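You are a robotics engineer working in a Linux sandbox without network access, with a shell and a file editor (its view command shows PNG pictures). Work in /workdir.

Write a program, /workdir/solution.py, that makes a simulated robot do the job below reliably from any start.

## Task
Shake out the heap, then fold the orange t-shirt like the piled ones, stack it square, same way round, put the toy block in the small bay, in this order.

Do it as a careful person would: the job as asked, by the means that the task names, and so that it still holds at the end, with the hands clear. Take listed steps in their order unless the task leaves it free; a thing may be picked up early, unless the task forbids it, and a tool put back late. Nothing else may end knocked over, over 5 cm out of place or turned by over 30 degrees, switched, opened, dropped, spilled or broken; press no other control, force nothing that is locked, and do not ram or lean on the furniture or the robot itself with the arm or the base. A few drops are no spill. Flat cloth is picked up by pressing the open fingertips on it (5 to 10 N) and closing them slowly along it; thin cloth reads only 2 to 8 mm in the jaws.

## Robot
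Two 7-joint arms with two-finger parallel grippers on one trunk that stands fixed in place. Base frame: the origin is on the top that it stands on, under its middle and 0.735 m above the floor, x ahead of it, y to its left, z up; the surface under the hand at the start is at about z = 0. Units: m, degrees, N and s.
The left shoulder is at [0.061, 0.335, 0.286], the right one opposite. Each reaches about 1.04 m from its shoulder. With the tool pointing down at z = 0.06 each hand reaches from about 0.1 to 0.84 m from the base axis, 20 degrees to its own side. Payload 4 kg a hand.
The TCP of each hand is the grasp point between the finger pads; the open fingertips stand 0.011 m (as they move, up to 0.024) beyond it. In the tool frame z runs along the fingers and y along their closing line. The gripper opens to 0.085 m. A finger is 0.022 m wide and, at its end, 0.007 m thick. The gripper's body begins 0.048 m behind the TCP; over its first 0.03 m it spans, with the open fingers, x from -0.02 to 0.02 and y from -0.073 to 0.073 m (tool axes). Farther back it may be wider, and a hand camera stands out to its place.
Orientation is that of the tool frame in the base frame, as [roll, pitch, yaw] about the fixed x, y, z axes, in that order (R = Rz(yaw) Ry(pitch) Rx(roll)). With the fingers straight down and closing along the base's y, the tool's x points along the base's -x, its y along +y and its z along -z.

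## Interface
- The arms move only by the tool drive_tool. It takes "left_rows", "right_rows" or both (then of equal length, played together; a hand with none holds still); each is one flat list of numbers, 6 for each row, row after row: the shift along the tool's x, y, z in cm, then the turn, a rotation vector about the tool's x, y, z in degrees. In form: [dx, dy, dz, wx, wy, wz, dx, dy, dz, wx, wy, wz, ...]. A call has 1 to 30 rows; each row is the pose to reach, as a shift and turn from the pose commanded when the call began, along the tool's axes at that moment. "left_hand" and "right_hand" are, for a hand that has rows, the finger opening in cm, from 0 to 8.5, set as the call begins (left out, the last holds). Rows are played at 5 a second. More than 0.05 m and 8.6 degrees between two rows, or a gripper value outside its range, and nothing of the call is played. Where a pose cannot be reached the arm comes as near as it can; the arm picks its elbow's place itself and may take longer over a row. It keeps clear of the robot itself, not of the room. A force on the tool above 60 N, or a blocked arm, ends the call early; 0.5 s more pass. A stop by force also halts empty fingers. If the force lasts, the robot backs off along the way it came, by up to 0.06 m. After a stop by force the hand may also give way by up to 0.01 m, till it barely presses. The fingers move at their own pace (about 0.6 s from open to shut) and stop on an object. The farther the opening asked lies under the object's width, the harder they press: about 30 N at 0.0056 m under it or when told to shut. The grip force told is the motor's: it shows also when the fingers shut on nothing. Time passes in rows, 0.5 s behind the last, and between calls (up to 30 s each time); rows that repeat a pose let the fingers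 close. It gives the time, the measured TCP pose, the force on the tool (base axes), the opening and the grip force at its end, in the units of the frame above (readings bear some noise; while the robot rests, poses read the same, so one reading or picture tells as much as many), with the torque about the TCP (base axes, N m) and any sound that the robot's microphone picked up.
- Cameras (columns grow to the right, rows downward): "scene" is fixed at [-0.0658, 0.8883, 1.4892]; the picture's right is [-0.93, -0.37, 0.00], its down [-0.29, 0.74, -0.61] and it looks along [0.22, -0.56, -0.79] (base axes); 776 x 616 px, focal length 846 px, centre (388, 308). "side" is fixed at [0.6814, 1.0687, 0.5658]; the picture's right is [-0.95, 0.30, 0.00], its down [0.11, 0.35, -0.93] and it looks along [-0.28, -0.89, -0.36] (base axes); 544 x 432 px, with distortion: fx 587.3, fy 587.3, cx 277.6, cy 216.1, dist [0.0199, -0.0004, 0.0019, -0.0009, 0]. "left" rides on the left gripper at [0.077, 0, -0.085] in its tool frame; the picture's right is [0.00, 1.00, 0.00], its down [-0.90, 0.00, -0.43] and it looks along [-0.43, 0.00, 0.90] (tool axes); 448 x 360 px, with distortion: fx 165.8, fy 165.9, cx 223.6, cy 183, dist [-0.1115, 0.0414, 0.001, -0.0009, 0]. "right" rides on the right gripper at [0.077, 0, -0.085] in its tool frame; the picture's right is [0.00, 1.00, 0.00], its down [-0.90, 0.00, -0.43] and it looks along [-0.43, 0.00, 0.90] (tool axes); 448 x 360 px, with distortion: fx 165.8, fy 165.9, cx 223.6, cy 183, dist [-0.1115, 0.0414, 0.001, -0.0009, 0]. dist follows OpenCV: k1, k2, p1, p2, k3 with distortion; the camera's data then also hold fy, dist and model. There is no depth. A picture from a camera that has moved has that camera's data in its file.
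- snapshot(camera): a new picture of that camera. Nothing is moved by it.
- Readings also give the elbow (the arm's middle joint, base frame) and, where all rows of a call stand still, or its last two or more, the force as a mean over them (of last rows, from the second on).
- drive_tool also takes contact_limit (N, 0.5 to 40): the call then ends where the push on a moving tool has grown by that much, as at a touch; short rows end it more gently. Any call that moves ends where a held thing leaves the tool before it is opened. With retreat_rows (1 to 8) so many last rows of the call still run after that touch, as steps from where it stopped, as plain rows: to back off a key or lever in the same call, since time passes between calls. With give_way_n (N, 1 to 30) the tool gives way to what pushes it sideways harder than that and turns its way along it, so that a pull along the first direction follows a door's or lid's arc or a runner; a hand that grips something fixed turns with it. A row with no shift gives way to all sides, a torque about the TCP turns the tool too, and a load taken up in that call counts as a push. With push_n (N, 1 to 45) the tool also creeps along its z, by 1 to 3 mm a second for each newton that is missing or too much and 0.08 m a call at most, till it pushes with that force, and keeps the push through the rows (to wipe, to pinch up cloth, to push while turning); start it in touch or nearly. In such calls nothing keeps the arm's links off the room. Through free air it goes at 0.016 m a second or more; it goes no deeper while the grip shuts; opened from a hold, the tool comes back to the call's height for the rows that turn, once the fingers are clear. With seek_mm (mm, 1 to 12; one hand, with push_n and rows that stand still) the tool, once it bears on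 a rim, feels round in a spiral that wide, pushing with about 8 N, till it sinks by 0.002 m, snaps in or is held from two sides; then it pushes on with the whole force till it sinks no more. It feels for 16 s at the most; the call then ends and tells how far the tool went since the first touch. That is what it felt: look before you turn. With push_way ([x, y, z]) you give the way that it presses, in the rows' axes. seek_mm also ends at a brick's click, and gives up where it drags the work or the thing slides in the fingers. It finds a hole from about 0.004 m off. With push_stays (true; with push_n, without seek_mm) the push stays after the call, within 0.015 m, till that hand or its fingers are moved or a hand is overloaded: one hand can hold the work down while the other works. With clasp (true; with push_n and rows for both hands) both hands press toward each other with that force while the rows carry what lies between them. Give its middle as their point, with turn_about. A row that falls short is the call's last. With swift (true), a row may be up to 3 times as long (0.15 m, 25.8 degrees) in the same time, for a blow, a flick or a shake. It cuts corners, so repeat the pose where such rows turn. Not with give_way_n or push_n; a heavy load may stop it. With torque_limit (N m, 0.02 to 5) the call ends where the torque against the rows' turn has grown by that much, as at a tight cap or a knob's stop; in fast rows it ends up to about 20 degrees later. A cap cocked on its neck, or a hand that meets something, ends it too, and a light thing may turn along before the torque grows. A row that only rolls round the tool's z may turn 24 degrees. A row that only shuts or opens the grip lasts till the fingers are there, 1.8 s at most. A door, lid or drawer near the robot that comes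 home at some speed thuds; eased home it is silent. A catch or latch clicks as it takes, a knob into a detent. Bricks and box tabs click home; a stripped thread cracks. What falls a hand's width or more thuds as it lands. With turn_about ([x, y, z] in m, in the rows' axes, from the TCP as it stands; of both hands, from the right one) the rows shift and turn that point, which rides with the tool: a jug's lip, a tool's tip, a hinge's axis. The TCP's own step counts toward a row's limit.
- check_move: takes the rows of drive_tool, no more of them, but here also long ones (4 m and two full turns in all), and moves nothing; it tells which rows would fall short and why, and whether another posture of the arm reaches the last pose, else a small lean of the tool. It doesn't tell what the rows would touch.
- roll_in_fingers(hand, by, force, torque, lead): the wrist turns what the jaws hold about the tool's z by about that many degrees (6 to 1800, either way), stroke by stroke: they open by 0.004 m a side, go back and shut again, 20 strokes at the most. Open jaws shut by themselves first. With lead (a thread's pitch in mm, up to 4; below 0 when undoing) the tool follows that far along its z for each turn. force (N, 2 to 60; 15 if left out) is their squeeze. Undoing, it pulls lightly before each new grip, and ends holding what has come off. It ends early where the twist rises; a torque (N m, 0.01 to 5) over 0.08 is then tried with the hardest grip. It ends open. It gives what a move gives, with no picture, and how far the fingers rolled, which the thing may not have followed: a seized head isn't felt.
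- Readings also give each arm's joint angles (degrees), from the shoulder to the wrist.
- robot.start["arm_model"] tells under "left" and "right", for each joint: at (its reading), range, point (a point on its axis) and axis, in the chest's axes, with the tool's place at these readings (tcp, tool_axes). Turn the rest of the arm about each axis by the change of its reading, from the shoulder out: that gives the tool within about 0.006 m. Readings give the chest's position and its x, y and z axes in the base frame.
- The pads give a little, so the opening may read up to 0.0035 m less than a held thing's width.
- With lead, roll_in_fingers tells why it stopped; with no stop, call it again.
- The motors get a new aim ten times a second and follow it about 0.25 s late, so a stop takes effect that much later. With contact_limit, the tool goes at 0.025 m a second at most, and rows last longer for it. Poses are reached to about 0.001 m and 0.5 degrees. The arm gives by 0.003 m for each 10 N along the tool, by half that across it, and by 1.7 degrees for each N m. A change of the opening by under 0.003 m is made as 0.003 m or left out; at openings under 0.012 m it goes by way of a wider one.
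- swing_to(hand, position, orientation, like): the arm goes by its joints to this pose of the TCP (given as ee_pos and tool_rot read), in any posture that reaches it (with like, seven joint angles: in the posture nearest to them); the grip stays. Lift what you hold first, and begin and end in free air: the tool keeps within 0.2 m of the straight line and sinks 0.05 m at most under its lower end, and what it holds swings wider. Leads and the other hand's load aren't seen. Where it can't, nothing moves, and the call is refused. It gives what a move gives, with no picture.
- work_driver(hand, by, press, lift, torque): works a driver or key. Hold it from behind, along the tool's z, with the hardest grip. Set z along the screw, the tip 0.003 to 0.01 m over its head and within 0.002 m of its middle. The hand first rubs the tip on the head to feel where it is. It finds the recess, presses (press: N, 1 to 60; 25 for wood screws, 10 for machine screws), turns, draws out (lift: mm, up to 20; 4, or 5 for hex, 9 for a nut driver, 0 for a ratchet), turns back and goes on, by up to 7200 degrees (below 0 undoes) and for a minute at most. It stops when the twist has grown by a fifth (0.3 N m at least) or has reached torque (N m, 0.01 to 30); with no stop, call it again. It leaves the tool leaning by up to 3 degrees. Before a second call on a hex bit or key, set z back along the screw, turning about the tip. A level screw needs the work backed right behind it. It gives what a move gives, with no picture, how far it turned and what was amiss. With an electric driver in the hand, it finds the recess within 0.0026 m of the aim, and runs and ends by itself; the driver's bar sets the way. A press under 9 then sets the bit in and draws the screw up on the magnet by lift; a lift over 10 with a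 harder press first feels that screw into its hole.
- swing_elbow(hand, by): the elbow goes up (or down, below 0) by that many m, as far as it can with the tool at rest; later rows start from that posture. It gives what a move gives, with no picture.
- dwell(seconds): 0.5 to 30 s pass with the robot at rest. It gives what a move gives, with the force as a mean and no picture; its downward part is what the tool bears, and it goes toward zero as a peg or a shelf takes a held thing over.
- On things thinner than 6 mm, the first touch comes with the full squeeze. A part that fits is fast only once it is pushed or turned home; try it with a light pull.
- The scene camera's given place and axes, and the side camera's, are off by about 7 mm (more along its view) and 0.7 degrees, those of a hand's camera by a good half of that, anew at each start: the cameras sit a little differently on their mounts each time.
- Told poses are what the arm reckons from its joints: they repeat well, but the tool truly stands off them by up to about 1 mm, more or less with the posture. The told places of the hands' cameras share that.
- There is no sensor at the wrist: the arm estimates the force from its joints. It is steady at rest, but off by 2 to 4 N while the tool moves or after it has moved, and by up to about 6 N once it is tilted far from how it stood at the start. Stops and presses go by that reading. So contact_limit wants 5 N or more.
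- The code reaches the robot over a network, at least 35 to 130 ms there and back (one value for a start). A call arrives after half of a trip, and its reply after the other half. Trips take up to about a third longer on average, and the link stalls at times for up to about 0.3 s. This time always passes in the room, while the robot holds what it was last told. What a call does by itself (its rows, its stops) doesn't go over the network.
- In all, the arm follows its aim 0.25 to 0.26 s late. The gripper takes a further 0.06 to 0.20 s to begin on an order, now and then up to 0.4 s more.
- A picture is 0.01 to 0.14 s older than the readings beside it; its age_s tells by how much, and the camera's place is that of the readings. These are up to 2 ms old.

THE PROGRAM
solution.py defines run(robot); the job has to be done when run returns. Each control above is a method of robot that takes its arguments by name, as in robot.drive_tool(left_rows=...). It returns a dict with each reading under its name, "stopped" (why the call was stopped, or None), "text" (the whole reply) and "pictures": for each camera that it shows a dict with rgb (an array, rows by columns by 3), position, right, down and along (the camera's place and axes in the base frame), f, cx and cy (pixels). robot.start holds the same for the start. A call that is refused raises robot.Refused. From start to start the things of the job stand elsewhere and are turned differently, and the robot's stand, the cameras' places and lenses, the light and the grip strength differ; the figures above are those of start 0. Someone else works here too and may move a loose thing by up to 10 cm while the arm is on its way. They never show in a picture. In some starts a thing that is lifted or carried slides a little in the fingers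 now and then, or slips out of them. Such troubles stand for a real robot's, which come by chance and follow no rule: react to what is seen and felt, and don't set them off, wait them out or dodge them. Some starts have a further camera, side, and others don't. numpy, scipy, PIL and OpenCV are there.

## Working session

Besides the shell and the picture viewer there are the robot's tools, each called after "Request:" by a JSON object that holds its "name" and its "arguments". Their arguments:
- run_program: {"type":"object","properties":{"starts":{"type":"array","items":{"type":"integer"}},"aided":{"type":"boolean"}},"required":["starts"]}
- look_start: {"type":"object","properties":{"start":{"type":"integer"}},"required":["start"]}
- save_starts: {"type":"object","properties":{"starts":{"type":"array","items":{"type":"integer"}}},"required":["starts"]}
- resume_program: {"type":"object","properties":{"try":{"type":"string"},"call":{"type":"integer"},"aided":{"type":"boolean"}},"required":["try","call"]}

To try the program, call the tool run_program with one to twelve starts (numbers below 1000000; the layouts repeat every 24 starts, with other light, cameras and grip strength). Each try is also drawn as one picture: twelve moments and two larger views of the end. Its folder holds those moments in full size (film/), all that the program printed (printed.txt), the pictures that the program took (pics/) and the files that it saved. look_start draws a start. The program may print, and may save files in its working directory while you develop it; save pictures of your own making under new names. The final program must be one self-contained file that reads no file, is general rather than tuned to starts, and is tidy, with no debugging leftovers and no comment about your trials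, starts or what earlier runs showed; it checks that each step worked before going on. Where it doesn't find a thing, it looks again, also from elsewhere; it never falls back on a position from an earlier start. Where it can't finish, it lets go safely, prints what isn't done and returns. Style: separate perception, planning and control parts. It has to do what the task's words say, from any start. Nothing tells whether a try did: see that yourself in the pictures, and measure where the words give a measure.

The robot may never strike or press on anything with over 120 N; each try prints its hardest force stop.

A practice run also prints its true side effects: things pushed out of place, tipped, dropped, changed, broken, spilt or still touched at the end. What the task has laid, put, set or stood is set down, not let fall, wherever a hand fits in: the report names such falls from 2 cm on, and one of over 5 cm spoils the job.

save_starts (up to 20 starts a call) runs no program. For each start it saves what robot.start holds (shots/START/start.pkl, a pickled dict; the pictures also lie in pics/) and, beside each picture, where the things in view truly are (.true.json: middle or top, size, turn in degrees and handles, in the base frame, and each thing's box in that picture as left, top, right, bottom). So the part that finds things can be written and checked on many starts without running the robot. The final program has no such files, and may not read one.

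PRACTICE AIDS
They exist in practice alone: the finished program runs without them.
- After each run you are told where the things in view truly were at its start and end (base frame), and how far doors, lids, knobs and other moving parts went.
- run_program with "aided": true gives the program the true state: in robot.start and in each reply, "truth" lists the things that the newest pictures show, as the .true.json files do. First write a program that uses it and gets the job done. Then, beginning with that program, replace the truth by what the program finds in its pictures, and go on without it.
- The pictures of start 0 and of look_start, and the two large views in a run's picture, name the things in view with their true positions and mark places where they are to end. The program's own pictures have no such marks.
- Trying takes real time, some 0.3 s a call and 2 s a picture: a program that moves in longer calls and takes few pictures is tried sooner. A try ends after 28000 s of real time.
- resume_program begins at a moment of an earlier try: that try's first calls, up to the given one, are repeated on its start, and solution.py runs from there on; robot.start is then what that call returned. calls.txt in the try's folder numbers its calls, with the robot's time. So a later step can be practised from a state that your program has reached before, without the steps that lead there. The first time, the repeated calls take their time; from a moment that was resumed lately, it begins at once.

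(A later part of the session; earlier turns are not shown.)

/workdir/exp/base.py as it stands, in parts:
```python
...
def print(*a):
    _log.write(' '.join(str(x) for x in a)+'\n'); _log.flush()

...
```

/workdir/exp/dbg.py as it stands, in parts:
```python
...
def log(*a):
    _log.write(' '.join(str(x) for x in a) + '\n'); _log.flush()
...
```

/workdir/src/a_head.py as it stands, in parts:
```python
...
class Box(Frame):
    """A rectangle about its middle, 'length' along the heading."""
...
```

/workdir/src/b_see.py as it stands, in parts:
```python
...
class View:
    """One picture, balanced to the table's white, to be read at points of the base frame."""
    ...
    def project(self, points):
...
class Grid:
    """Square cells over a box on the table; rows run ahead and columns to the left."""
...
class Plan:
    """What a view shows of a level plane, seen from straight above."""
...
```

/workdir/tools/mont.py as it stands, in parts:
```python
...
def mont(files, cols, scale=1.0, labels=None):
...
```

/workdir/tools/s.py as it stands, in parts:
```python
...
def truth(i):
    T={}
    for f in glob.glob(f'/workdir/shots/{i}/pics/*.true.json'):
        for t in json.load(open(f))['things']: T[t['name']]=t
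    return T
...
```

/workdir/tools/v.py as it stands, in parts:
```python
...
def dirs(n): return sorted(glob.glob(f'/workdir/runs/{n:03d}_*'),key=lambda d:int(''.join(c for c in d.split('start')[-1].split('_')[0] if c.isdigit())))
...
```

View /workdir/out/b.png

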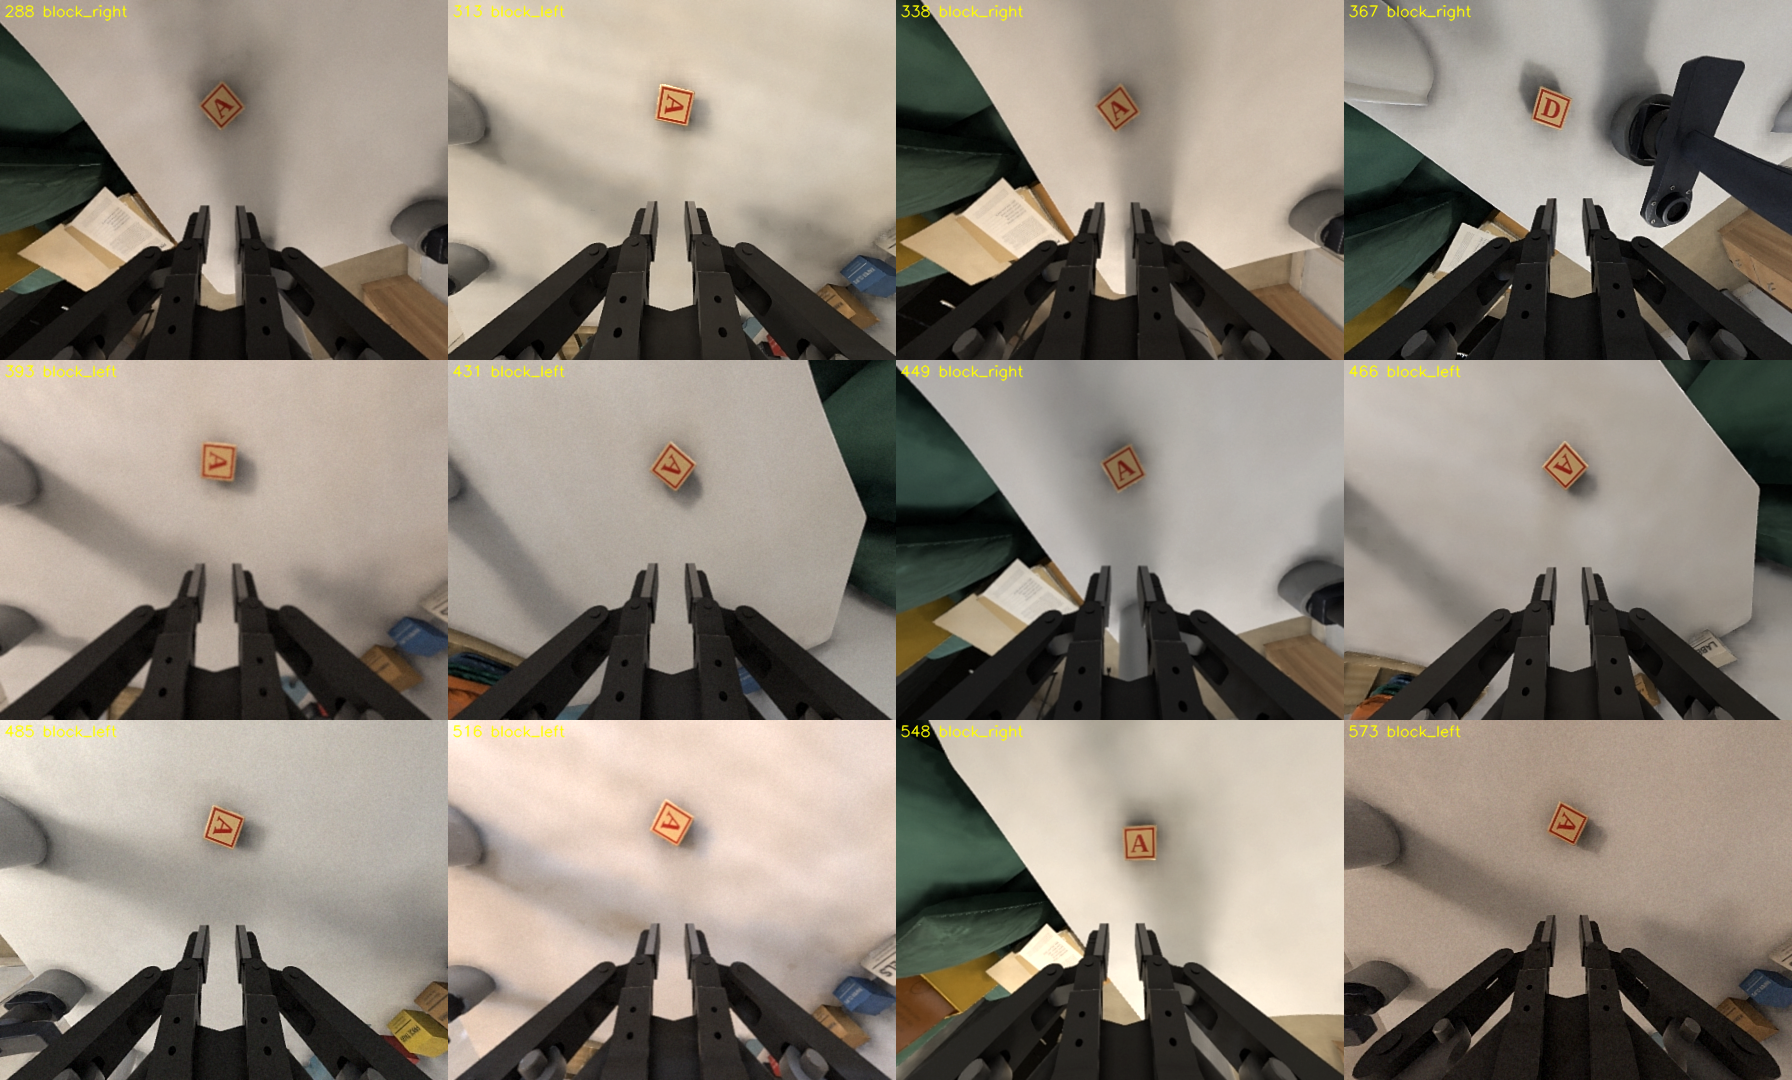

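```bash
cd /workdir && for n in 431 485 367; do echo "== $n"; grep -nE "MOVED|^=|strain|\?|SETBACK" runs/010_start$n/log.txt | cut -c1-330 | head -46; done; python - <<'E'
from tools.s import *
print(truth(7)['toy block'])
E
```

```text
== 431
3:sv strain 0.0
17:sv strain 0.0
24:sv strain 0.0
34:= survey None wall [0.823 0.078] -0.9 side -0.437 block [0.299 0.583] 8.1 0.039 x 0.033 pile [ 0.337 -0.119] -6.2 0.205 x 0.169 tray [ 0.311 -0.118] 172.2 0.352 x 0.242 laid [0.616 0.391] 42.0 pile err [-0.005  0.003] 0.8 bay err [0.004 0.002] cpu 7.6
35:= is_spread False cpu 0.0
36:heap strain 0.0
44:heap strain 7.2
45:     ? 16:r.shelf 0.009 | 18:r.shelf 0.009
78:= shake_out None cpu 0.4
79:s1 strain 0.2
88:= is_spread True [0.614 0.383] 40.3 w 0.317 len 0.283 [0.398 0.2  ] 47.2 [-0.297  0.233] [-0.248 -0.216] cpu 0.1
89:= is_open False [0.614 0.382] 40.2 w 0.317 len 0.283 [0.398 0.2  ] 47.2 [-0.298  0.233] [-0.248 -0.216] cpu 0.0
90:flap strain 0.2
111:= open_collar None cpu 0.1
112:s2 strain 0.1
127:= is_open True [0.578 0.357] 41.6 w 0.313 len 0.394 [0.283 0.096] 36.8 [-0.312  0.241] [-0.31  -0.226] cpu 0.1
128:= is_narrow False [-0.312  0.24 ] [-0.311 -0.227] cpu 0.0
129:side strain 0.4
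147:side strain 0.2
168:= fold_sides None cpu 0.5
169:s3 strain 0.1
181:= is_narrow True [-0.144  0.093] [-0.196 -0.084] cpu 0.1
182:= is_halved False [0.426 0.223] 42.1 0.392 x 0.162 all [0.403 0.18 ] widths [0.14  0.146 0.165 0.174 0.17  0.17 ] cpu 0.0
183:half strain 7.7
184:     ? 6:l.near 0.009 pair[5, 1] 0.012 | 7:l.near 0.010 pair[5, 1] 0.012 | 8*:l.near 0.010 pair[5, 1] 0.012 | 19:r.far 0.008
211:= fold_in_half None cpu 0.3
212:s4 strain 0.1
230:= is_halved True [0.511 0.309] 43.9 0.188 x 0.180 all [0.201 0.188] widths [0.185 0.184 0.178 0.178 0.181 0.173] cpu 0.1
231:= is_stacked False [0.511 0.309] 43.9 0.188 x 0.180 all [0.201 0.188] widths [0.185 0.184 0.178 0.178 0.181 0.173] off [0.126 0.444] 50.1 cpu 0.0
232:stack strain 0.1
238:  MOVED folded teal t-shirt [0.342, -0.122, 0.036] [0.33, -0.147, 0.036] -95.0 0
239:  MOVED folded blue t-shirt [0.351, -0.137, 0.015] [0.34, -0.161, 0.015] -98.0 0
240:  MOVED memory tray [0.311, -0.121, 0.009] [0.299, -0.147, 0.009] -96.0 0
242:stack strain 1.4
269:= stack None pile err [-0.005  0.004] 0.8 bay err [0.004 0.003] cpu 0.4
270:s5 strain 0.2
284:= is_stacked True [ 0.322 -0.149] -4.9 0.208 x 0.187 all [0.222 0.197] widths [0.183 0.181 0.187 0.193 0.193 0.19 ] off [-0.003 -0.007] -0.7 cpu 0.1
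285:= is_tidy False cpu 0.0
286:block strain 0.1
302:SETBACK put_block_away the block is not in sight
309:s6 strain 0.1
325:= is_tidy False cpu 0.1
330:block strain 0.1
346:SETBACK put_block_away the block is not in sight
353:s6 strain 0.1
369:= is_tidy False cpu 0.1
== 485
3:sv strain 0.0
20:sv strain 0.0
27:sv strain 0.0
34:= survey None wall [ 0.879 -0.109] -0.0 side -0.562 block [0.37  0.344] 71.6 0.034 x 0.040 pile [ 0.415 -0.343] -19.6 0.211 x 0.171 tray [ 0.391 -0.338] 158.6 0.357 x 0.246 laid [ 0.602 -0.065] -30.0 pile err [-0.007  0.001] 0.4 bay err [0.002 0.002] cpu 7.6
35:= is_spread False cpu 0.0
36:heap strain 0.0
44:heap strain 0.8
80:= shake_out None cpu 0.4
81:s1 strain 0.0
88:  MOVED folded teal t-shirt [0.421, -0.347, 0.036] [0.42, -0.351, 0.036] -109.0 0
89:  MOVED memory tray [0.39, -0.339, 0.009] [0.39, -0.344, 0.009] -110.0 0
90:  MOVED folded blue t-shirt [0.427, -0.356, 0.015] [0.427, -0.36, 0.015] -112.0 0
93:= is_spread True [ 0.6   -0.063] -31.2 w 0.314 len 0.284 [0.357 0.085] -26.0 [-0.276  0.233] [-0.263 -0.205] cpu 0.1
94:= is_open False [ 0.6   -0.063] -31.3 w 0.314 len 0.284 [0.357 0.085] -26.0 [-0.276  0.233] [-0.263 -0.205] cpu 0.0
95:flap strain 0.0
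116:= open_collar None cpu 0.1
117:s2 strain 0.0
135:= is_open True [ 0.558 -0.033] -30.5 w 0.313 len 0.405 [0.209 0.173] -31.4 [-0.307  0.231] [-0.31  -0.222] cpu 0.1
136:= is_narrow False [-0.304  0.231] [-0.307 -0.222] cpu 0.0
137:side strain 0.3
155:side strain 0.0
170:= fold_sides None cpu 0.5
171:s3 strain 0.1
189:= is_narrow True [-0.234  0.102] [-0.18  -0.087] cpu 0.1
190:= is_halved False [0.389 0.075] -32.3 0.405 x 0.183 all [0.416 0.187] widths [0.178 0.181 0.185 0.186 0.181 0.167] cpu 0.0
191:half strain 7.3
192:     ? 6:l.near 0.013 | 7:l.near 0.014 | 8*:l.near 0.014
216:= fold_in_half None cpu 0.2
217:s4 strain 0.1
235:= is_halved True [0.492 0.024] -34.1 0.193 x 0.190 all [0.203 0.195] widths [0.19  0.195 0.193 0.189 0.184 0.177] cpu 0.1
236:= is_stacked False [0.492 0.024] -34.1 0.193 x 0.190 all [0.203 0.195] widths [0.19  0.195 0.193 0.189 0.184 0.177] off [-0.051  0.372] -14.5 cpu 0.0
237:stack strain 0.0
244:stack strain 0.2
268:= stack None pile err [-0.005  0.001] 0.2 bay err [0.002 0.002] cpu 0.4
269:s5 strain 0.0
283:= is_stacked True [ 0.42  -0.342] -21.0 0.241 x 0.189 all [0.257 0.196] widths [0.164 0.194 0.191 0.191 0.181 0.174] off [0.002 0.008] -2.2 cpu 0.1
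284:= is_tidy False cpu 0.0
285:block strain 0.0
301:SETBACK put_block_away the block is not in sight
308:s6 strain 0.0
321:= is_tidy False cpu 0.1
326:block strain 0.0
339:SETBACK put_block_away the block is not in sight
346:s6 strain 0.0
359:= is_tidy False cpu 0.1
364:block strain 0.0
== 367
3:sv strain 0.2
20:sv strain 0.0
27:= survey None wall [0.727 0.152] 45.2 side -0.118 block [0.023 0.145] 63.4 0.033 x 0.035 pile [ 0.562 -0.297] 50.3 0.208 x 0.172 tray [ 0.548 -0.319] -131.3 0.356 x 0.246 laid [0.496 0.181] 42.0 pile err [-0.004 -0.003] 0.3 bay err [ 0.004 -0.   ] cpu 8.1
28:= is_spread False cpu 0.0
29:heap strain 0.0
37:heap strain 15.0
38:     ? 3:l.az 0.015 | 4:l.az 0.016 | 5:l.shelf 0.009 | 6:l.shelf 0.009 | 7:l.shelf 0.010 | 8:l.shelf 0.009 | 9*:l.shelf 0.009 | 10:l.near 0.010 | 17:l.j2 0.011 | 19:l.j2 0.011 | 23:l.j7 0.009 l.az 0.015 | 24:l.j7 0.009 l.az 0.012 | 25:l.j7 0.009 l.az 0.013 | 26:l.shelf 0.012
74:= shake_out None cpu 0.4
75:s1 strain 0.1
87:= is_spread True [0.476 0.192] 39.3 w 0.319 len 0.282 [0.258 0.014] 42.1 [-0.29   0.236] [-0.255 -0.217] cpu 0.1
88:= is_open False [0.477 0.192] 39.3 w 0.319 len 0.282 [0.258 0.014] 42.0 [-0.29   0.236] [-0.255 -0.216] cpu 0.0
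89:flap strain 4.1
90:     ? 16:l.fixed 0.010 | 17:l.fixed 0.009
109:SETBACK open_collar stopped in row 9 (left hand): the arm was blocked (arm near the robot's body); the commanded pose is now the measured one
118:s2 strain 0.0
136:= is_open True [0.44  0.155] 36.1 w 0.318 len 0.397 [ 0.119 -0.079] 37.2 [-0.305  0.223] [-0.3   -0.236] cpu 0.1
137:= is_narrow False [-0.302  0.221] [-0.3   -0.235] cpu 0.0
138:side strain 30.5
139:     ? 6:l.near 0.022 r.fixed 0.010 pair[15, 7] 0.011 | 7:l.near 0.023 r.fixed 0.013 pair[15, 7] 0.012 | 8*:l.near 0.023 r.fixed 0.013 pair[15, 7] 0.012
166:side strain 0.0
197:SETBACK fold_sides what was held has slipped out of the fingers
214:s3 strain 1.4
226:  MOVED toy block [0.02, 0.149, 0.02] [0.017, 0.145, 0.02] -50.0 90
229:= is_narrow True [-0.237  0.091] [-0.161 -0.103] cpu 0.1
230:= is_halved False [0.288 0.035] 33.3 0.392 x 0.181 all [0.405 0.184] widths [0.179 0.18  0.18  0.183 0.183 0.171] cpu 0.0
231:half strain 28.7
232:     ? 6:l.fixed 0.011 r.near 0.009 r.table 0.015 | 7:l.fixed 0.013 r.table 0.022 | 8*:l.fixed 0.013 r.table 0.022
267:= fold_in_half None cpu 0.2
268:s4 strain 0.7
290:= is_halved True [0.386 0.093] 34.6 0.192 x 0.189 all [0.211 0.195] widths [0.192 0.189 0.191 0.189 0.185 0.17 ] cpu 0.1
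291:= is_stacked False [0.386 0.093] 34.6 0.192 x 0.189 all [0.211 0.195] widths [0.192 0.189 0.191 0.189 0.185 0.17 ] off [0.188 0.385] -15.7 cpu 0.0
292:stack strain 0.7
300:stack strain 1.0
339:= stack None pile err [-0.004 -0.003] 0.7 bay err [ 0.004 -0.   ] cpu 0.4
340:s5 strain 1.1
362:= is_stacked True [ 0.57  -0.297] 50.5 0.217 x 0.211 all [0.232 0.22 ] widths [0.192 0.2   0.211 0.218 0.22  0.216] off [ 0.005 -0.006] -0.2 cpu 0.1
363:= is_tidy False cpu 0.0
364:block strain 0.0
396:SETBACK put_block_away the block is not in sight
405:s6 strain 0.3
421:= is_tidy False cpu 0.1
426:block strain 0.0
446:SETBACK put_block_away the block is not in sight
459:s6 strain 0.1
479:= is_tidy False cpu 0.1
484:block strain 0.1
{'name': 'toy block', 'centre': [0.02, 0.149, 0.02], 'size': [0.04, 0.04, 0.04], 'yaw': -25.0, 'tilt': 0, 'foot_top_z': [0.0, 0.04]}
```

```bash
cd /workdir && sed -n 166,229p runs/010_start367/log.txt | cut -c1-260; echo; sed -n 212,241p runs/010_start431/log.txt | cut -c1-220;  echo; sed -n 44,92p runs/010_start485/log.txt | cut -c1-200
```

```text
side strain 0.0
     l 36:-12,16 36:-6,8 36:0,0 36:0,0 36:0,0 36:0,0* 36:-3,4 36:0,0 36:11,2 36:14,-2 36:17,-6 36:20,-10 36:20,-10 36:20,-10 36:20,-10 36:20,-10
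     r 48:-6,8 36:0,0 36:0,0 36:0,0 36:0,0 36:0,0* 36:-3,4 36:0,0 36:3,-4 36:6,-8 36:9,-12 36:12,-16 36:12,-16 36:12,-16 36:12,-16 36:12,-16
   #45 swing_elbow 0 {'hand': 'right', 'by': np.float64(0.048)} t 105.6 real 3 None
      l [0.4263, 0.1362, 0.0818] [0.0, 0.1, -0.3] w 0.0205 0.1 [ 43  44  17  92  -4  64 -63]
      r [0.2382, -0.0825, 0.0828] [-0.6, 0.0, -0.1] w 0.0195 0.1 [ 17  27 -22 133 -26  23  48]
      ! ['stops so far: 1']
   #46 drive_tool 10 {'left_hand': 3.5, 'right_hand': 3.5} t 108.2 real 10 None
      l [0.5126, 0.0165, 0.0251] [-0.8, -0.1, 3.7] w 0.0355 0.5 [ 41  51  12  84 -12  46 -61]
      r [0.3338, -0.208, 0.026] [-0.5, -0.7, 10.3] w 0.036 1.2 [ 26  32   4 134 -10  14  23]
      ! ['stops so far: 1']
   #47 drive_tool 1 {'left_hand': 0, 'right_hand': 0} t 109.3 real 13 None
      l [0.5132, 0.0166, 0.0256] [-1.0, 0.7, 4.9] w 0.0 29.1 [ 41  51  12  84 -12  46 -61]
      r [0.3335, -0.2063, 0.0269] [-1.5, 2.0, 15.2] w 0.002 35.5 [ 27  32   4 134 -10  14  23]
      ! ['stops so far: 1']
   #48 drive_tool 1 {'left_hand': 3.5} t 110.6 real 13 None
      l [0.5123, 0.0173, 0.0309] [-0.4, -0.4, -0.6] w 0.0348 0.1 [ 41  50  12  84 -12  47 -61]
      r [0.3335, -0.2063, 0.0269] [-1.5, 2.2, 15.4] w 0.002 35.7 [ 27  32   4 134 -10  14  23]
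      ! ['stops so far: 1']
   #49 drive_tool 1 {'left_hand': 3.5} t 111.4 real 8 None
      l [0.5131, 0.0168, 0.0248] [-1.6, 0.1, 7.7] w 0.0352 0.9 [ 41  51  12  84 -12  46 -61]
      r [0.3335, -0.2063, 0.0269] [-1.6, 2.1, 15.2] w 0.002 35.2 [ 27  32   4 134 -10  14  23]
      ! ['stops so far: 1']
   #50 drive_tool 1 {'left_hand': 0} t 112.5 real 14 None
      l [0.5131, 0.0174, 0.0259] [-1.2, 1.4, 8.4] w 0.0005 34.9 [ 41  51  12  84 -12  46 -61]
      r [0.3335, -0.2063, 0.0269] [-1.5, 2.0, 15.2] w 0.002 35.9 [ 27  32   4 134 -10  14  23]
      ! ['stops so far: 1']
   #51 drive_tool 12 {} t 115.6 real 35 None
      l [0.436, 0.1147, 0.0332] [0.0, 0.5, 0.2] w 0.0 34.2 [ 30  36  -1 132  -8 -11 -58]
      r [0.1699, 0.0168, 0.0318] [-0.3, -2.1, 0.7] w 0.002 35.5 [ 92  42  12 109   8  44 -53]
      ! ['stops so far: 1']
SETBACK fold_sides what was held has slipped out of the fingers
   #52 drive_tool 1 {} t 116.3 real 7 None
      l [0.4361, 0.1148, 0.0333] [0.2, 0.6, 0.2] w 0.0 34.0 [ 30  36  -1 132  -8 -10 -58]
      r [0.1699, 0.0169, 0.0317] [0.2, -1.7, 0.6] w 0.002 36.1 [ 92  42  12 110   8  43 -52]
      ! ['stops so far: 1']
   #53 drive_tool 1 {'contact_limit': 8} t 117.1 real 7 None
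      l [0.4361, 0.1148, 0.0333] [0.3, 0.6, 0.2] w 0.0 33.8 [ 30  36  -1 132  -8 -10 -58]
      r [0.1699, 0.0169, 0.0318] [0.1, -1.7, 0.5] w 0.002 35.6 [ 92  42  12 110   8  43 -52]
      ! ['stops so far: 1']
   #54 drive_tool 1 {'left_hand': 3.0, 'right_hand': 3.0} t 118.2 real 12 None
      l [0.4361, 0.1148, 0.0333] [0.2, 0.5, 0.2] w 0.03 0.1 [ 30  36  -1 132  -8 -10 -58]
      r [0.1701, 0.0169, 0.0323] [0.6, -1.5, 1.2] w 0.03 0.1 [ 92  42  12 110   8  43 -52]
      ! ['stops so far: 1']
   #55 drive_tool 3 {} t 119.5 real 10 None
      l [0.4357, 0.1152, 0.1468] [1.4, 0.0, -1.6] w 0.03 0.0 [ 38  18   9 126  -8  14 -58]
      r [0.1688, 0.0166, 0.1442] [0.0, -0.7, -1.5] w 0.03 0.0 [ 93  29  12 105   9  60 -50]
      ! ['stops so far: 1']
s3 strain 1.4
     l 58:16,-9 81:2,-7 103:-13,-2 126:-17,-10
     r 13:8,-11 -8:4,-5 -31:-1,1 -53:1,-2
   #56 drive_tool 8 {'left_hand': 2.0, 'right_hand': 2.0} t 121.8 real 3 None
      l [0.3215, 0.1206, 0.2512] [0.5, -0.1, 0.4] w 0.02 0.0 [  55    3   22  115   -6   56 -111]
      r [0.2545, -0.0238, 0.2507] [-0.3, -1.3, -1.1] w 0.02 0.1 [ 81  13  24 104   0  66 -67]
      ! ['stops so far: 1']
   #57 drive_tool 8 {'left_hand': 2.0, 'right_hand': 2.0} t 124.0 real 2 None
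      l [0.2088, 0.1288, 0.3548] [0.8, -0.1, -0.1] w 0.02 0.0 [  55   -5   22  105  -16   88 -158]
      r [0.3373, -0.0617, 0.3546] [-0.2, 0.0, -1.1] w 0.02 0.1 [ 75  11  36  87  -5  84 -92]
      ! ['stops so far: 1']
  truth [0.272, 0.028, 0.008] [[0.435, 0.173, 0.017], [0.473, 0.12, 0.012], [0.167, 0.003, 0.018], [0.225, -0.071, 0.01]] [0.119, -0.062, 0.002] 0.51 0.035
  MOVED toy block [0.02, 0.149, 0.02] [0.017, 0.145, 0.02] -50.0 90
   #58 snap s3_left
   #59 snap s3_right
= is_narrow True [-0.237  0.091] [-0.161 -0.103] cpu 0.1

s4 strain 0.1
     l -11:-2,-4 24:0,-4 60:2,-5 96:4,-5 132:5,-6
     r -47:14,26 -47:17,28 -47:19,15 -47:21,17 -47:24,19
   #61 swing_elbow 0 {'hand': 'left', 'by': 0.02} t 143.2 real 2 None
      l [0.5526, 0.4285, 0.0875] [2.0, 1.0, -0.7] w 0.02 0.1 [-14  43  -1  87  -2  55  63]
      r [0.6334, 0.3147, 0.0869] [-0.5, 2.0, 0.5] w 0.0196 0.1 [ 49  67  10  44 -26  36 -79]
   #62 drive_tool 10 {'left_hand': 2.0, 'right_hand': 2.0} t 145.9 real 3 None
      l [0.5075, 0.4106, 0.1774] [1.1, 0.8, 1.3] w 0.02 0.1 [ -3  28  15  95 -12  60  10]
      r [0.6131, 0.2755, 0.1763] [-1.0, 2.4, -0.1] w 0.0196 0.0 [ 48  58  12  45 -24  49 -81]
   #63 drive_tool 10 {'left_hand': 2.0, 'right_hand': 2.0} t 148.5 real 3 None
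      l [0.4645, 0.3938, 0.2661] [0.2, 1.0, 1.7] w 0.02 0.1 [  9  16  28  98 -14  68 -49]
      r [0.5897, 0.2397, 0.2654] [0.5, 2.1, -1.3] w 0.0196 0.0 [ 54  53  20  37 -15  67 -90]
   #64 drive_tool 10 {'left_hand': 2.0, 'right_hand': 2.0} t 151.1 real 4 None
      l [0.4213, 0.3761, 0.3549] [1.7, 0.8, -0.9] w 0.02 0.1 [  18    4   34   95   -9   78 -115]
      r [0.5676, 0.1983, 0.3529] [0.3, 1.5, -0.9] w 0.0196 0.0 [ 57  40  22  50 -12  62 -88]
  truth [0.515, 0.297, 0.015] [[0.549, 0.381, 0.008], [0.599, 0.329, 0.009], [0.534, 0.3, 0.012], [0.552, 0.25, 0.015]] [0.598, 0.34, 0.032] 0.26 0.048
   #65 snap s4_left
   #66 snap s4_right
= is_halved True [0.511 0.309] 43.9 0.188 x 0.180 all [0.201 0.188] widths [0.185 0.184 0.178 0.178 0.181 0.173] cpu 0.1
= is_stacked False [0.511 0.309] 43.9 0.188 x 0.180 all [0.201 0.188] widths [0.185 0.184 0.178 0.178 0.181 0.173] off [0.126 0.444] 50.1 cpu 0.0
stack strain 0.1
     l 132:5,-6 132:5,-6 132:5,-6 132:5,-6
     r -59:18,14 -72:12,9 -84:6,5 -96:0,0
   #67 drive_tool 12 {'right_hand': 2.0} t 154.5 real 3 None
      l [0.4215, 0.3764, 0.3546] [1.7, 0.9, -0.8] w 0.02 0.0 [  18    4   34   95  -10   78 -114]
      r [0.3449, -0.0417, 0.3236] [-0.1, 2.1, -1.4] w 0.0196 0.0 [  71   14   33   89   -8   79 -133]
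  MOVED folded teal t-shirt [0.342, -0.122, 0.036] [0.33, -0.147, 0.036] -95.0 0
  MOVED folded blue t-shirt [0.351, -0.137, 0.015] [0.34, -0.161, 0.015] -98.0 0
  MOVED memory tray [0.311, -0.121, 0.009] [0.299, -0.147, 0.009] -96.0 0
   #68 snap stack_right

heap strain 0.8
     l 87:-1,-10 85:8,-12 83:7,-14 80:16,-18 80:16,-18 80:6,-16 80:-4,-14 80:-4,-14 80:-4,-14 80:-4,-14* 80:6,-16 73:9,-16 66:3,-11 58:7,-10 51:10,-8 44:13,-7 44:13,-7 44:13,-7 44:13,-7 44:18,-9 44:18
     r -65:14,11 -41:31,14 -16:37,8 7:30,4 7:30,4 7:30,4 7:30,4 7:30,4 7:30,4 7:30,4* 7:30,4 -17:19,1 -41:17,-1 -66:16,-3 -91:15,-5 -116:4,-2 -116:4,-2 -116:4,-2 -116:4,-2 -116:0,0 -116:0,0 -116:0,0 -
   #14 drive_tool 10 {} t 28.1 real 3 None
      l [0.6242, 0.1369, 0.2617] [-0.1, -1.3, 0.4] w 0.02 0.0 [ 20  34  11  70 -18  68 -91]
      r [0.6659, -0.1137, 0.2602] [0.5, 0.5, 0.9] w 0.02 0.1 [ 24  27   8  90 -15  30 -48]
   #15 drive_tool 10 {} t 30.7 real 3 None
      l [0.6689, 0.14, 0.0913] [0.6, 1.1, 0.3] w 0.02 0.1 [ 11  45   2  86 -29  33 -69]
      r [0.7633, -0.1172, 0.0916] [1.8, 1.2, 2.6] w 0.02 0.1 [ 22  52   5  75   6  24 -16]
   #16 drive_tool 6 {'left_hand': 3.8, 'right_hand': 3.8} t 32.6 real 14 None
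      l [0.6688, 0.1091, 0.0251] [0.2, -0.2, 3.6] w 0.038 0.1 [ 16  62   7  58 -24  63 -82]
      r [0.772, -0.088, 0.0283] [0.3, -0.7, 7.8] w 0.0384 0.7 [ 25  59   6  72   5  20 -20]
   #17 drive_tool 1 {'left_hand': 0, 'right_hand': 0} t 38.2 real 93 None
      l [0.6689, 0.1093, 0.0261] [2.0, -0.1, 2.7] w 0.0028 12.4 [ 16  62   7  58 -24  63 -82]
      r [0.7723, -0.0862, 0.0298] [1.8, 2.2, 5.8] w 0.0036 11.1 [ 24  59   6  72   5  20 -19]
   #18 drive_tool 14 {} t 41.6 real 87 None
      l [0.6143, 0.1509, 0.1533] [-0.5, 0.8, -0.7] w 0.0024 11.7 [ 17  39   6  82 -15  52 -63]
      r [0.567, -0.1115, 0.1535] [1.1, 2.7, 0.1] w 0.0032 9.4 [ 48  35  30  95 -11  41 -84]
   #19 drive_tool 14 {} t 45.2 real 73 None
      l [0.5385, 0.2594, 0.4053] [-0.4, 0.4, -0.3] w 0.0024 12.0 [ 10  13   7  76  -8  78 -46]
      r [0.3453, -0.1476, 0.4042] [1.2, 0.2, -0.8] w 0.0032 9.8 [  82    0   47   89    4   88 -151]
   #20 drive_tool 9 {'swift': True} t 49.5 real 51 None
      l [0.7122, 0.163, 0.3264] [-0.5, 2.8, 0.0] w 0.0024 11.8 [  63   33   56  104   32    0 -102]
      r [0.5323, -0.2387, 0.329] [1.8, 0.3, 0.0] w 0.0032 9.4 [  51   23   55   83  -15   75 -114]
   #21 drive_tool 8 {} t 51.9 real 18 None
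      l [0.61, 0.2227, 0.1973] [0.4, 0.4, 0.7] w 0.0024 11.4 [ 11  30   0  90   1  45 -56]
      r [0.4179, -0.1824, 0.194] [1.1, 0.7, 0.0] w 0.0032 9.4 [  62   22   51  110  -18   55 -119]
   #22 swing_elbow 0 {'hand': 'right', 'by': 0.02} t 53.2 real 12 None
      l [0.61, 0.2223, 0.197] [0.0, 1.2, 1.0] w 0.0024 11.5 [ 11  30   0  90   1  45 -56]
      r [0.4183, -0.1827, 0.1944] [2.8, 0.6, -0.9] w 0.0032 9.3 [  56   20   42  110  -14   54 -124]
   #23 drive_tool 7 {} t 55.2 real 19 None
      l [0.4632, 0.296, 0.035] [1.7, -1.2, 1.0] w 0.002 10.9 [  5  37   0 114   0  28 -48]
      r [0.2702, -0.1095, 0.036] [3.2, 0.5, 1.4] w 0.0032 10.0 [  52   34   20  130  -42   30 -112]
   #24 drive_tool 5 {'left_hand': 4.0, 'right_hand': 4.0} t 56.9 real 14 None
      l [0.4816, 0.3316, 0.0947] [-0.2, 0.3, -1.7] w 0.04 0.0 [ -2  31  -2 109   1  40 -45]
      r [0.2526, -0.1461, 0.0951] [2.5, 0.4, -1.4] w 0.0404 0.0 [  55   22   28  134  -31   37 -118]
= shake_out None cpu 0.4
s1 strain 0.0
     l 48:-1,-2 52:-2,-3 56:-3,-5 60:-4,-7
     r -117:-6,5 -118:-2,6 -119:1,6 -120:4,7
   #25 drive_tool 8 {'left_hand': 2.0, 'right_hand': 2.0} t 59.3 real 3 None
      l [0.5139, 0.1224, 0.3559] [0.6, 0.2, 0.2] w 0.02 0.1 [ 19  27  -2  63  -7  92 -80]
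      r [0.3955, -0.0839, 0.3563] [2.0, 1.6, 0.2] w 0.0204 0.2 [  63    9   36   89  -10   76 -146]
  truth [0.442, 0.036, 0.008] [[0.642, 0.052, 0.002], [0.516, -0.202, 0.009], [0.27, -0.102, 0.001], [0.473, 0.271, 0.004]] [0.461, 0.044, 0.006] 0.68 0.029
  MOVED folded teal t-shirt [0.421, -0.347, 0.036] [0.42, -0.351, 0.036] -109.0 0
  MOVED memory tray [0.39, -0.339, 0.009] [0.39, -0.344, 0.009] -110.0 0
  MOVED folded blue t-shirt [0.427, -0.356, 0.015] [0.427, -0.36, 0.015] -112.0 0
   #26 snap s1_left
   #27 snap s1_right
```

View /workdir/runs/010_start367/film.png

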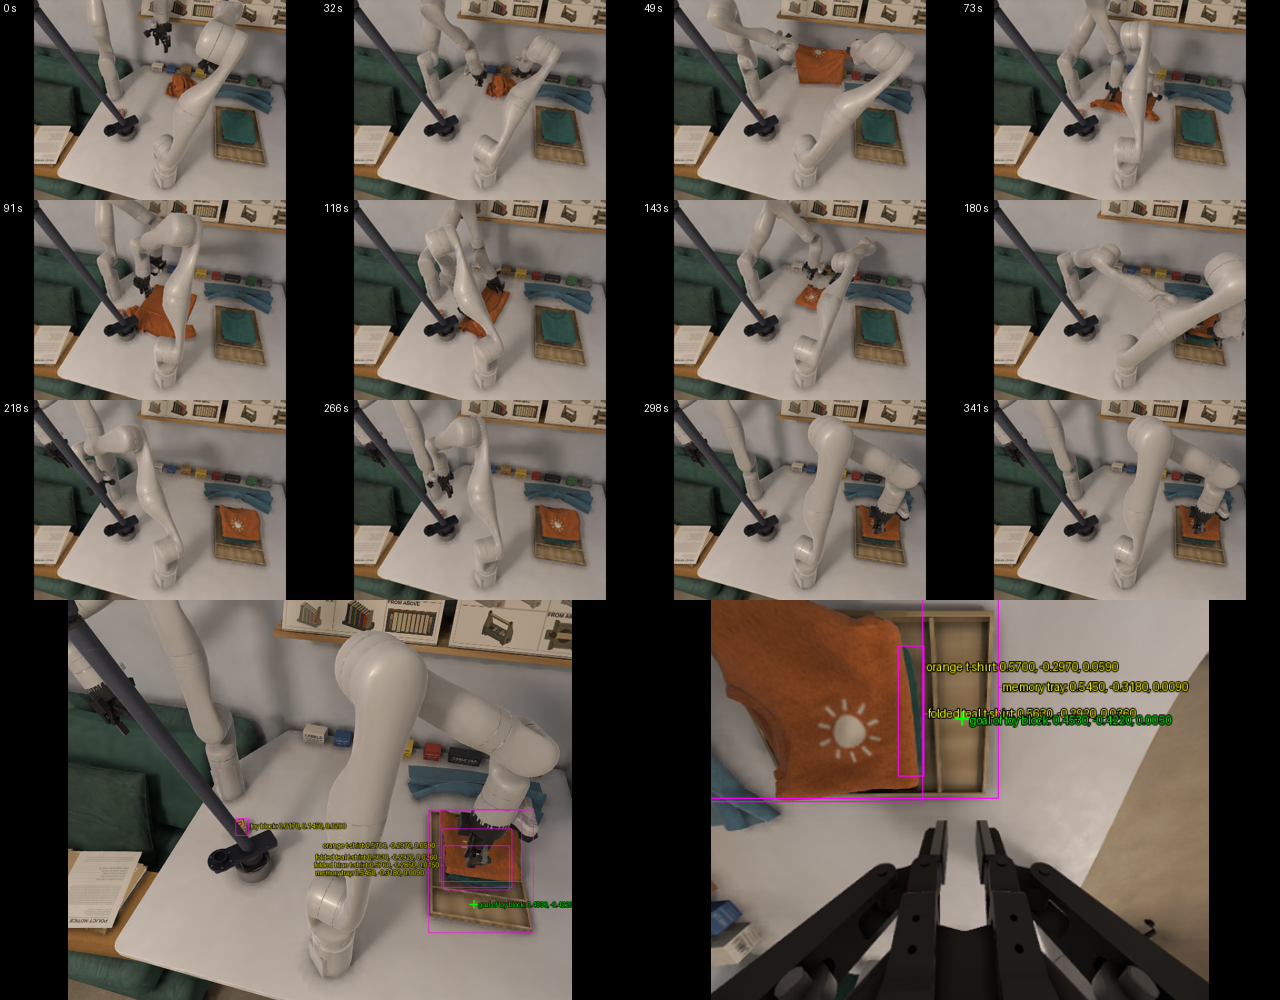

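```bash
cd /workdir && python - <<'E'
from tools.s import *
S=mod()
d='runs/010_start431'
ims=[];lab=[]
for t in ['svb_right','s1_right','s2_right','s3_right','s4_right','stack_right']:
    try: p=pk(f'{d}/{t}.pkl')
    except Exception as e: print(e); continue
    v=S.View(p,0.02); g=S.Grid(S.Box((0.33,-0.05),0,0.6,0.6),0.002)
    u,w=v.project(np.dstack([g.points,np.full(g.points.shape[:2],0.018)])); im=cv2.remap(p['rgb'],u,w,cv2.INTER_CUBIC)
    im=np.ascontiguousarray(im[::-1,::-1,::-1]); cv2.line(im,(0,150),(300,150),(0,255,0),1); cv2.line(im,(125,0),(125,300),(0,255,0),1)
    ims.append(im); lab.append(t)
cv2.imwrite('out/a.png',mont(ims,6,1.0,lab))
for d in dirs(10):
    L=open(d+'/log.txt').read().split('\n')
    f=[l.split()[-1] for l in L if 'snap block' in l][0]; v=S.View(pk(f'{d}/{f}.pkl'),0.02)
    g=S.Grid(S.Box(v.position[:2],0,0.03,0.03),0.001); P=S.Plan(v,g,0.04)
    print(d,np.percentile(P.red,[5,25,50,75,95]).round(2),np.percentile(P.yellow,[5,25,50,75,95]).round(2))
E
sed -n 129,211p runs/010_start431/log.txt | grep -v "^ *!" | cut -c1-150
```

```text
/workdir/runs/010_start288 [0.17 0.19 0.27 0.44 0.87] [0.28 0.3  0.32 0.34 0.4 ]
/workdir/runs/010_start313 [0.15 0.18 0.26 0.52 0.97] [0.29 0.31 0.34 0.36 0.44]
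/workdir/runs/010_start338 [0.16 0.19 0.26 0.43 0.83] [0.25 0.29 0.31 0.33 0.38]
/workdir/runs/010_start367 [0.   0.01 0.19 0.39 0.83] [-0.    0.01  0.27  0.31  0.39]
/workdir/runs/010_start393 [0.13 0.19 0.28 0.39 0.73] [0.15 0.3  0.32 0.34 0.37]
/workdir/runs/010_start431 [0.16 0.19 0.26 0.44 0.86] [0.29 0.31 0.33 0.35 0.4 ]
/workdir/runs/010_start449 [0.15 0.18 0.29 0.44 0.84] [0.26 0.3  0.32 0.33 0.37]
/workdir/runs/010_start466 [0.16 0.18 0.26 0.46 0.89] [0.28 0.3  0.32 0.34 0.4 ]
/workdir/runs/010_start485 [0.15 0.18 0.25 0.48 0.95] [0.27 0.3  0.32 0.34 0.4 ]
/workdir/runs/010_start516 [0.14 0.17 0.25 0.42 0.79] [0.25 0.3  0.32 0.33 0.38]
/workdir/runs/010_start548 [0.   0.01 0.03 0.2  0.5 ] [0.02 0.03 0.06 0.31 0.38]
/workdir/runs/010_start573 [0.15 0.19 0.28 0.51 0.93] [0.26 0.31 0.34 0.37 0.46]
side strain 0.4
     l 115:-6,8 100:-5,6 85:-4,5 71:-3,3 56:-1,2 41:0,0 41:0,0 41:7,7 41:7,7 41:7,7* 41:3,-4 41:0,0 41:-3,4 41:-7,7 41:-10,11 41:-13,15 41:-13,15 41:-
     r -38:8,16 -27:7,13 -16:5,10 -5:3,6 5:-8,2 16:-12,7 16:-12,7 16:-10,-3 16:-10,-3 16:-10,-3* 16:-9,3 16:-10,-3 16:-3,4 16:-7,7 16:-10,11 16:-13,15
   #38 drive_tool 11 {'left_hand': 3.5, 'right_hand': 3.5} t 89.7 real 4 None
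      l [0.433, 0.4047, 0.1945] [0.2, 0.5, 1.2] w 0.0347 0.1 [ 22  22  42 107 -12  59 -52]
      r [0.3191, 0.259, 0.1928] [-0.8, 0.0, -0.3] w 0.0352 0.0 [ 56  47 -24  60  21  68 -87]
   #39 drive_tool 11 {'left_hand': 3.5, 'right_hand': 3.5} t 92.5 real 9 None
      l [0.4632, 0.448, 0.0264] [-0.3, 1.7, 7.7] w 0.0352 0.7 [  0  38  18 121 -28  15  -1]
      r [0.192, 0.3287, 0.0264] [-1.0, -0.4, 7.2] w 0.0357 1.0 [ 68  74 -30  35  20  79 -66]
   #40 drive_tool 1 {'left_hand': 0, 'right_hand': 0} t 93.8 real 12 None
      l [0.4644, 0.4478, 0.0273] [1.2, 1.4, 8.5] w 0.0028 27.6 [  1  38  19 121 -28  15  -2]
      r [0.1936, 0.3285, 0.0274] [-1.0, -0.3, 7.0] w 0.0023 27.8 [ 67  74 -30  35  20  79 -66]
   #41 drive_tool 12 {} t 96.9 real 32 None
      l [0.5344, 0.3726, 0.031] [1.5, 0.7, 1.9] w 0.0023 27.9 [ 22  54  32  86 -12  58 -33]
      r [0.379, 0.1102, 0.0322] [-1.7, 0.6, 0.1] w 0.0021 28.2 [ 20  58 -40  88  20  43 -42]
   #42 drive_tool 6 {'left_hand': 2.0, 'right_hand': 2.0} t 99.1 real 20 None
      l [0.5588, 0.3408, 0.0827] [1.7, 1.2, -0.6] w 0.0196 0.0 [ 32  50  37  86  -8  58 -41]
      r [0.4063, 0.0797, 0.082] [-1.6, 0.5, -0.1] w 0.02 0.0 [ 15  54 -44  86  18  50 -39]
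side strain 0.2
     l 41:11,10 41:15,13 41:15,13 41:7,7 41:7,7 41:7,7* 41:11,3 41:14,-1 41:10,-11 41:7,-7 41:10,-11 41:13,-15 41:13,-15 41:13,-15 41:13,-15 41:13,-15
     r 29:-7,7 41:0,0 41:0,0 41:0,0 41:0,0 41:0,0* 41:-3,4 41:0,0 41:3,-4 41:7,-7 41:10,-11 41:13,-15 41:13,-15 41:13,-15 41:13,-15 41:7,-7
   #43 swing_elbow 0 {'hand': 'left', 'by': np.float64(0.026)} t 101.0 real 5 None
      l [0.5587, 0.3401, 0.0827] [1.5, 2.0, 2.0] w 0.0196 0.1 [ 20  47  15  86  11  58 -57]
      r [0.4063, 0.0799, 0.0815] [-1.6, 0.5, -0.1] w 0.02 0.1 [ 15  54 -44  86  18  50 -39]
   #44 swing_elbow 0 {'hand': 'right', 'by': np.float64(0.043)} t 103.0 real 2 None
      l [0.5586, 0.3401, 0.0825] [1.4, 2.1, 2.0] w 0.0196 0.1 [ 20  47  15  86  11  58 -57]
      r [0.4061, 0.0799, 0.0816] [-0.8, 0.5, 0.3] w 0.02 0.0 [ 30  46 -15  86 -12  50 -16]
   #45 drive_tool 10 {'left_hand': 3.5, 'right_hand': 3.5} t 105.6 real 8 None
      l [0.6594, 0.2243, 0.0264] [0.3, 1.9, 5.5] w 0.0357 0.6 [ 18  54   7  78   3  44 -58]
      r [0.4945, -0.0156, 0.0258] [-2.2, 0.4, 6.9] w 0.0357 0.2 [31 50 -8 87  9 44 -1]
   #46 drive_tool 1 {'left_hand': 0, 'right_hand': 0} t 106.8 real 12 None
      l [0.6598, 0.2251, 0.0274] [0.5, 3.2, 7.0] w 0.0021 27.8 [ 18  53   7  78   3  44 -58]
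      r [0.495, -0.0137, 0.0271] [-1.7, 2.7, 7.7] w 0.0032 27.8 [31 50 -8 87  9 44 -1]
   #47 drive_tool 12 {} t 109.9 real 35 None
      l [0.5814, 0.3184, 0.0313] [0.3, 1.0, 2.9] w 0.0021 27.9 [-21  46 -19 104  -9  21 -25]
      r [0.3195, 0.1805, 0.0313] [0.2, 0.2, 2.9] w 0.0032 27.8 [ 73  59   2  66  17  66 -39]
   #48 drive_tool 6 {'left_hand': 2.0, 'right_hand': 2.0} t 112.0 real 22 None
      l [0.5549, 0.3493, 0.0813] [0.8, 3.6, 0.2] w 0.02 0.0 [-28  39 -22 106  -9  27 -22]
      r [0.2937, 0.2079, 0.0814] [0.1, 0.5, -1.1] w 0.02 0.2 [ 70  53  -3  66  13  66 -36]
= fold_sides None cpu 0.5
s3 strain 0.1
     l 64:11,-13 86:9,-10 109:-2,-11 131:-9,-5
     r 19:4,-4 -3:1,-1 -25:-2,3 -48:2,13
   #49 drive_tool 8 {'left_hand': 2.0, 'right_hand': 2.0} t 114.2 real 2 None
      l [0.4482, 0.3281, 0.2194] [0.3, 1.6, 0.2] w 0.02 0.1 [-16  12  -8 113 -13  48 -70]
      r [0.3969, 0.1687, 0.2183] [-1.6, 0.3, -1.3] w 0.02 0.0 [ 58  44   3  57  -1  79 -58]
   #50 drive_tool 8 {'left_hand': 2.0, 'right_hand': 2.0} t 116.6 real 2 None
      l [0.3482, 0.3069, 0.3551] [1.3, 1.5, 0.6] w 0.02 0.1 [  -6    4   -5   95   -5   90 -131]
      r [0.4957, 0.1271, 0.3558] [-1.7, 1.1, 0.3] w 0.02 0.1 [ 46  39   9  43 -14  88 -88]
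  truth [0.416, 0.207, 0.009] [[0.551, 0.38, 0.011], [0.601, 0.326, 0.021], [0.304, 0.192, 0.016], [0.402, 0.122, 0.014]] [0.295, 0.076, 0.005] 0.49 0
   #51 snap s3_left
   #52 snap s3_right
= is_narrow True [-0.144  0.093] [-0.196 -0.084] cpu 0.1
= is_halved False [0.426 0.223] 42.1 0.392 x 0.162 all [0.403 0.18 ] widths [0.14  0.146 0.165 0.174 0.17  0.17 ] cpu 0.0
half strain 7.7
     ? 6:l.near 0.009 pair[5, 1] 0.012 | 7:l.near 0.010 pair[5, 1] 0.012 | 8*:l.near 0.010 pair[5, 1] 0.012 | 19:r.far 0.008
     l 95:-16,-4 59:-12,4 23:-4,10 -11:2,3 -47:5,5 -47:13,11 -47:5,5 -47:5,5 -47:5,5* -47:9,8 -47:5,4 -47:3,3 -47:1,1 -47:-1,-1 -47:-3,-3 -47:-7,-6 -4
     r -48:3,11 -48:3,9 -48:-3,15 -47:-9,21 -47:-15,27 -47:-15,27 -47:-8,20 -47:-8,20 -47:-8,20* -47:-11,30 -47:-8,33 -47:4,31 -47:2,29 -47:0,27 -47:-
   #53 drive_tool 12 {'left_hand': 3.5, 'right_hand': 3.5} t 120.1 real 4 None
      l [0.3108, 0.2434, 0.2503] [-0.1, 1.7, 0.5] w 0.0352 0.0 [  3   8 -18 110   2  74 -82]
      r [0.4279, 0.0934, 0.2504] [0.3, 1.1, -0.2] w 0.0352 0.0 [ 52  30  10  78 -10  63 -89]
   #54 drive_tool 12 {'left_hand': 3.5, 'right_hand': 3.5} t 123.1 real 4 None
      l [0.2663, 0.1841, 0.1462] [0.9, 1.2, 1.6] w 0.0352 0.0 [  8  11 -36 133  16  40 -43]
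      r [0.367, 0.0537, 0.148] [-1.5, 0.5, -0.7] w 0.0352 0.0 [ 36  31  -3 102 -30  45 -64]
   #55 drive_tool 11 {'left_hand': 3.5, 'right_hand': 3.5} t 126.0 real 12 None
      l [0.2452, 0.1524, 0.0254] [2.8, 0.1, 6.0] w 0.0352 0.2 [ 44  32 -10 142  60  14 -64]
      r [0.3343, 0.0373, 0.028] [-1.2, -0.4, 6.4] w 0.0352 0.0 [ 35  42  -7 113 -40  24 -50]
   #56 drive_tool 1 {'left_hand': 0, 'right_hand': 0} t 131.7 real 83 None
      l [0.2456, 0.1536, 0.0254] [0.3, 3.0, 8.3] w 0.0069 2.2 [ 44  32 -10 142  60  14 -64]
      r [0.3339, 0.0369, 0.0275] [-1.9, 0.1, 5.1] w 0.0028 18.6 [ 35  42  -7 113 -41  24 -50]
   #57 drive_tool 9 {} t 135.2 real 65 None
      l [0.4008, 0.2919, 0.1699] [0.5, 1.9, 0.5] w 0.0021 25.3 [-28  21 -44 116  19  50  22]
      r [0.4874, 0.1772, 0.1708] [-1.7, 1.1, -0.5] w 0.0023 17.8 [ 41  42   1  78 -31  45 -69]
   #58 swing_elbow 0 {'hand': 'left', 'by': 0.02} t 136.4 real 19 None
      l [0.4009, 0.2919, 0.1696] [1.5, 1.2, 0.8] w 0.0021 25.4 [-21  19 -34 116  14  49  27]
      r [0.4874, 0.1772, 0.1709] [-1.6, 1.1, -0.4] w 0.0023 17.8 [ 41  42   1  78 -31  45 -69]
   #59 drive_tool 8 {} t 138.6 real 40 None
      l [0.5258, 0.4035, 0.0383] [-0.7, 0.4, 2.6] w 0.0021 25.5 [-29  53 -28  85  16  59  48]
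      r [0.6069, 0.2904, 0.041] [-0.6, -0.1, 2.4] w 0.0023 17.6 [ 49  70  11  40 -25  45 -81]
   #60 drive_tool 5 {'left_hand': 2.0, 'right_hand': 2.0} t 141.4 real 48 None
      l [0.5531, 0.4282, 0.0871] [0.6, 1.3, 0.0] w 0.02 0.1 [-28  46 -26  86  19  57  46]
      r [0.6334, 0.3148, 0.0871] [-0.4, 2.0, 0.5] w 0.0196 0.0 [ 49  67  10  44 -26  36 -79]
= fold_in_half None cpu 0.3
```

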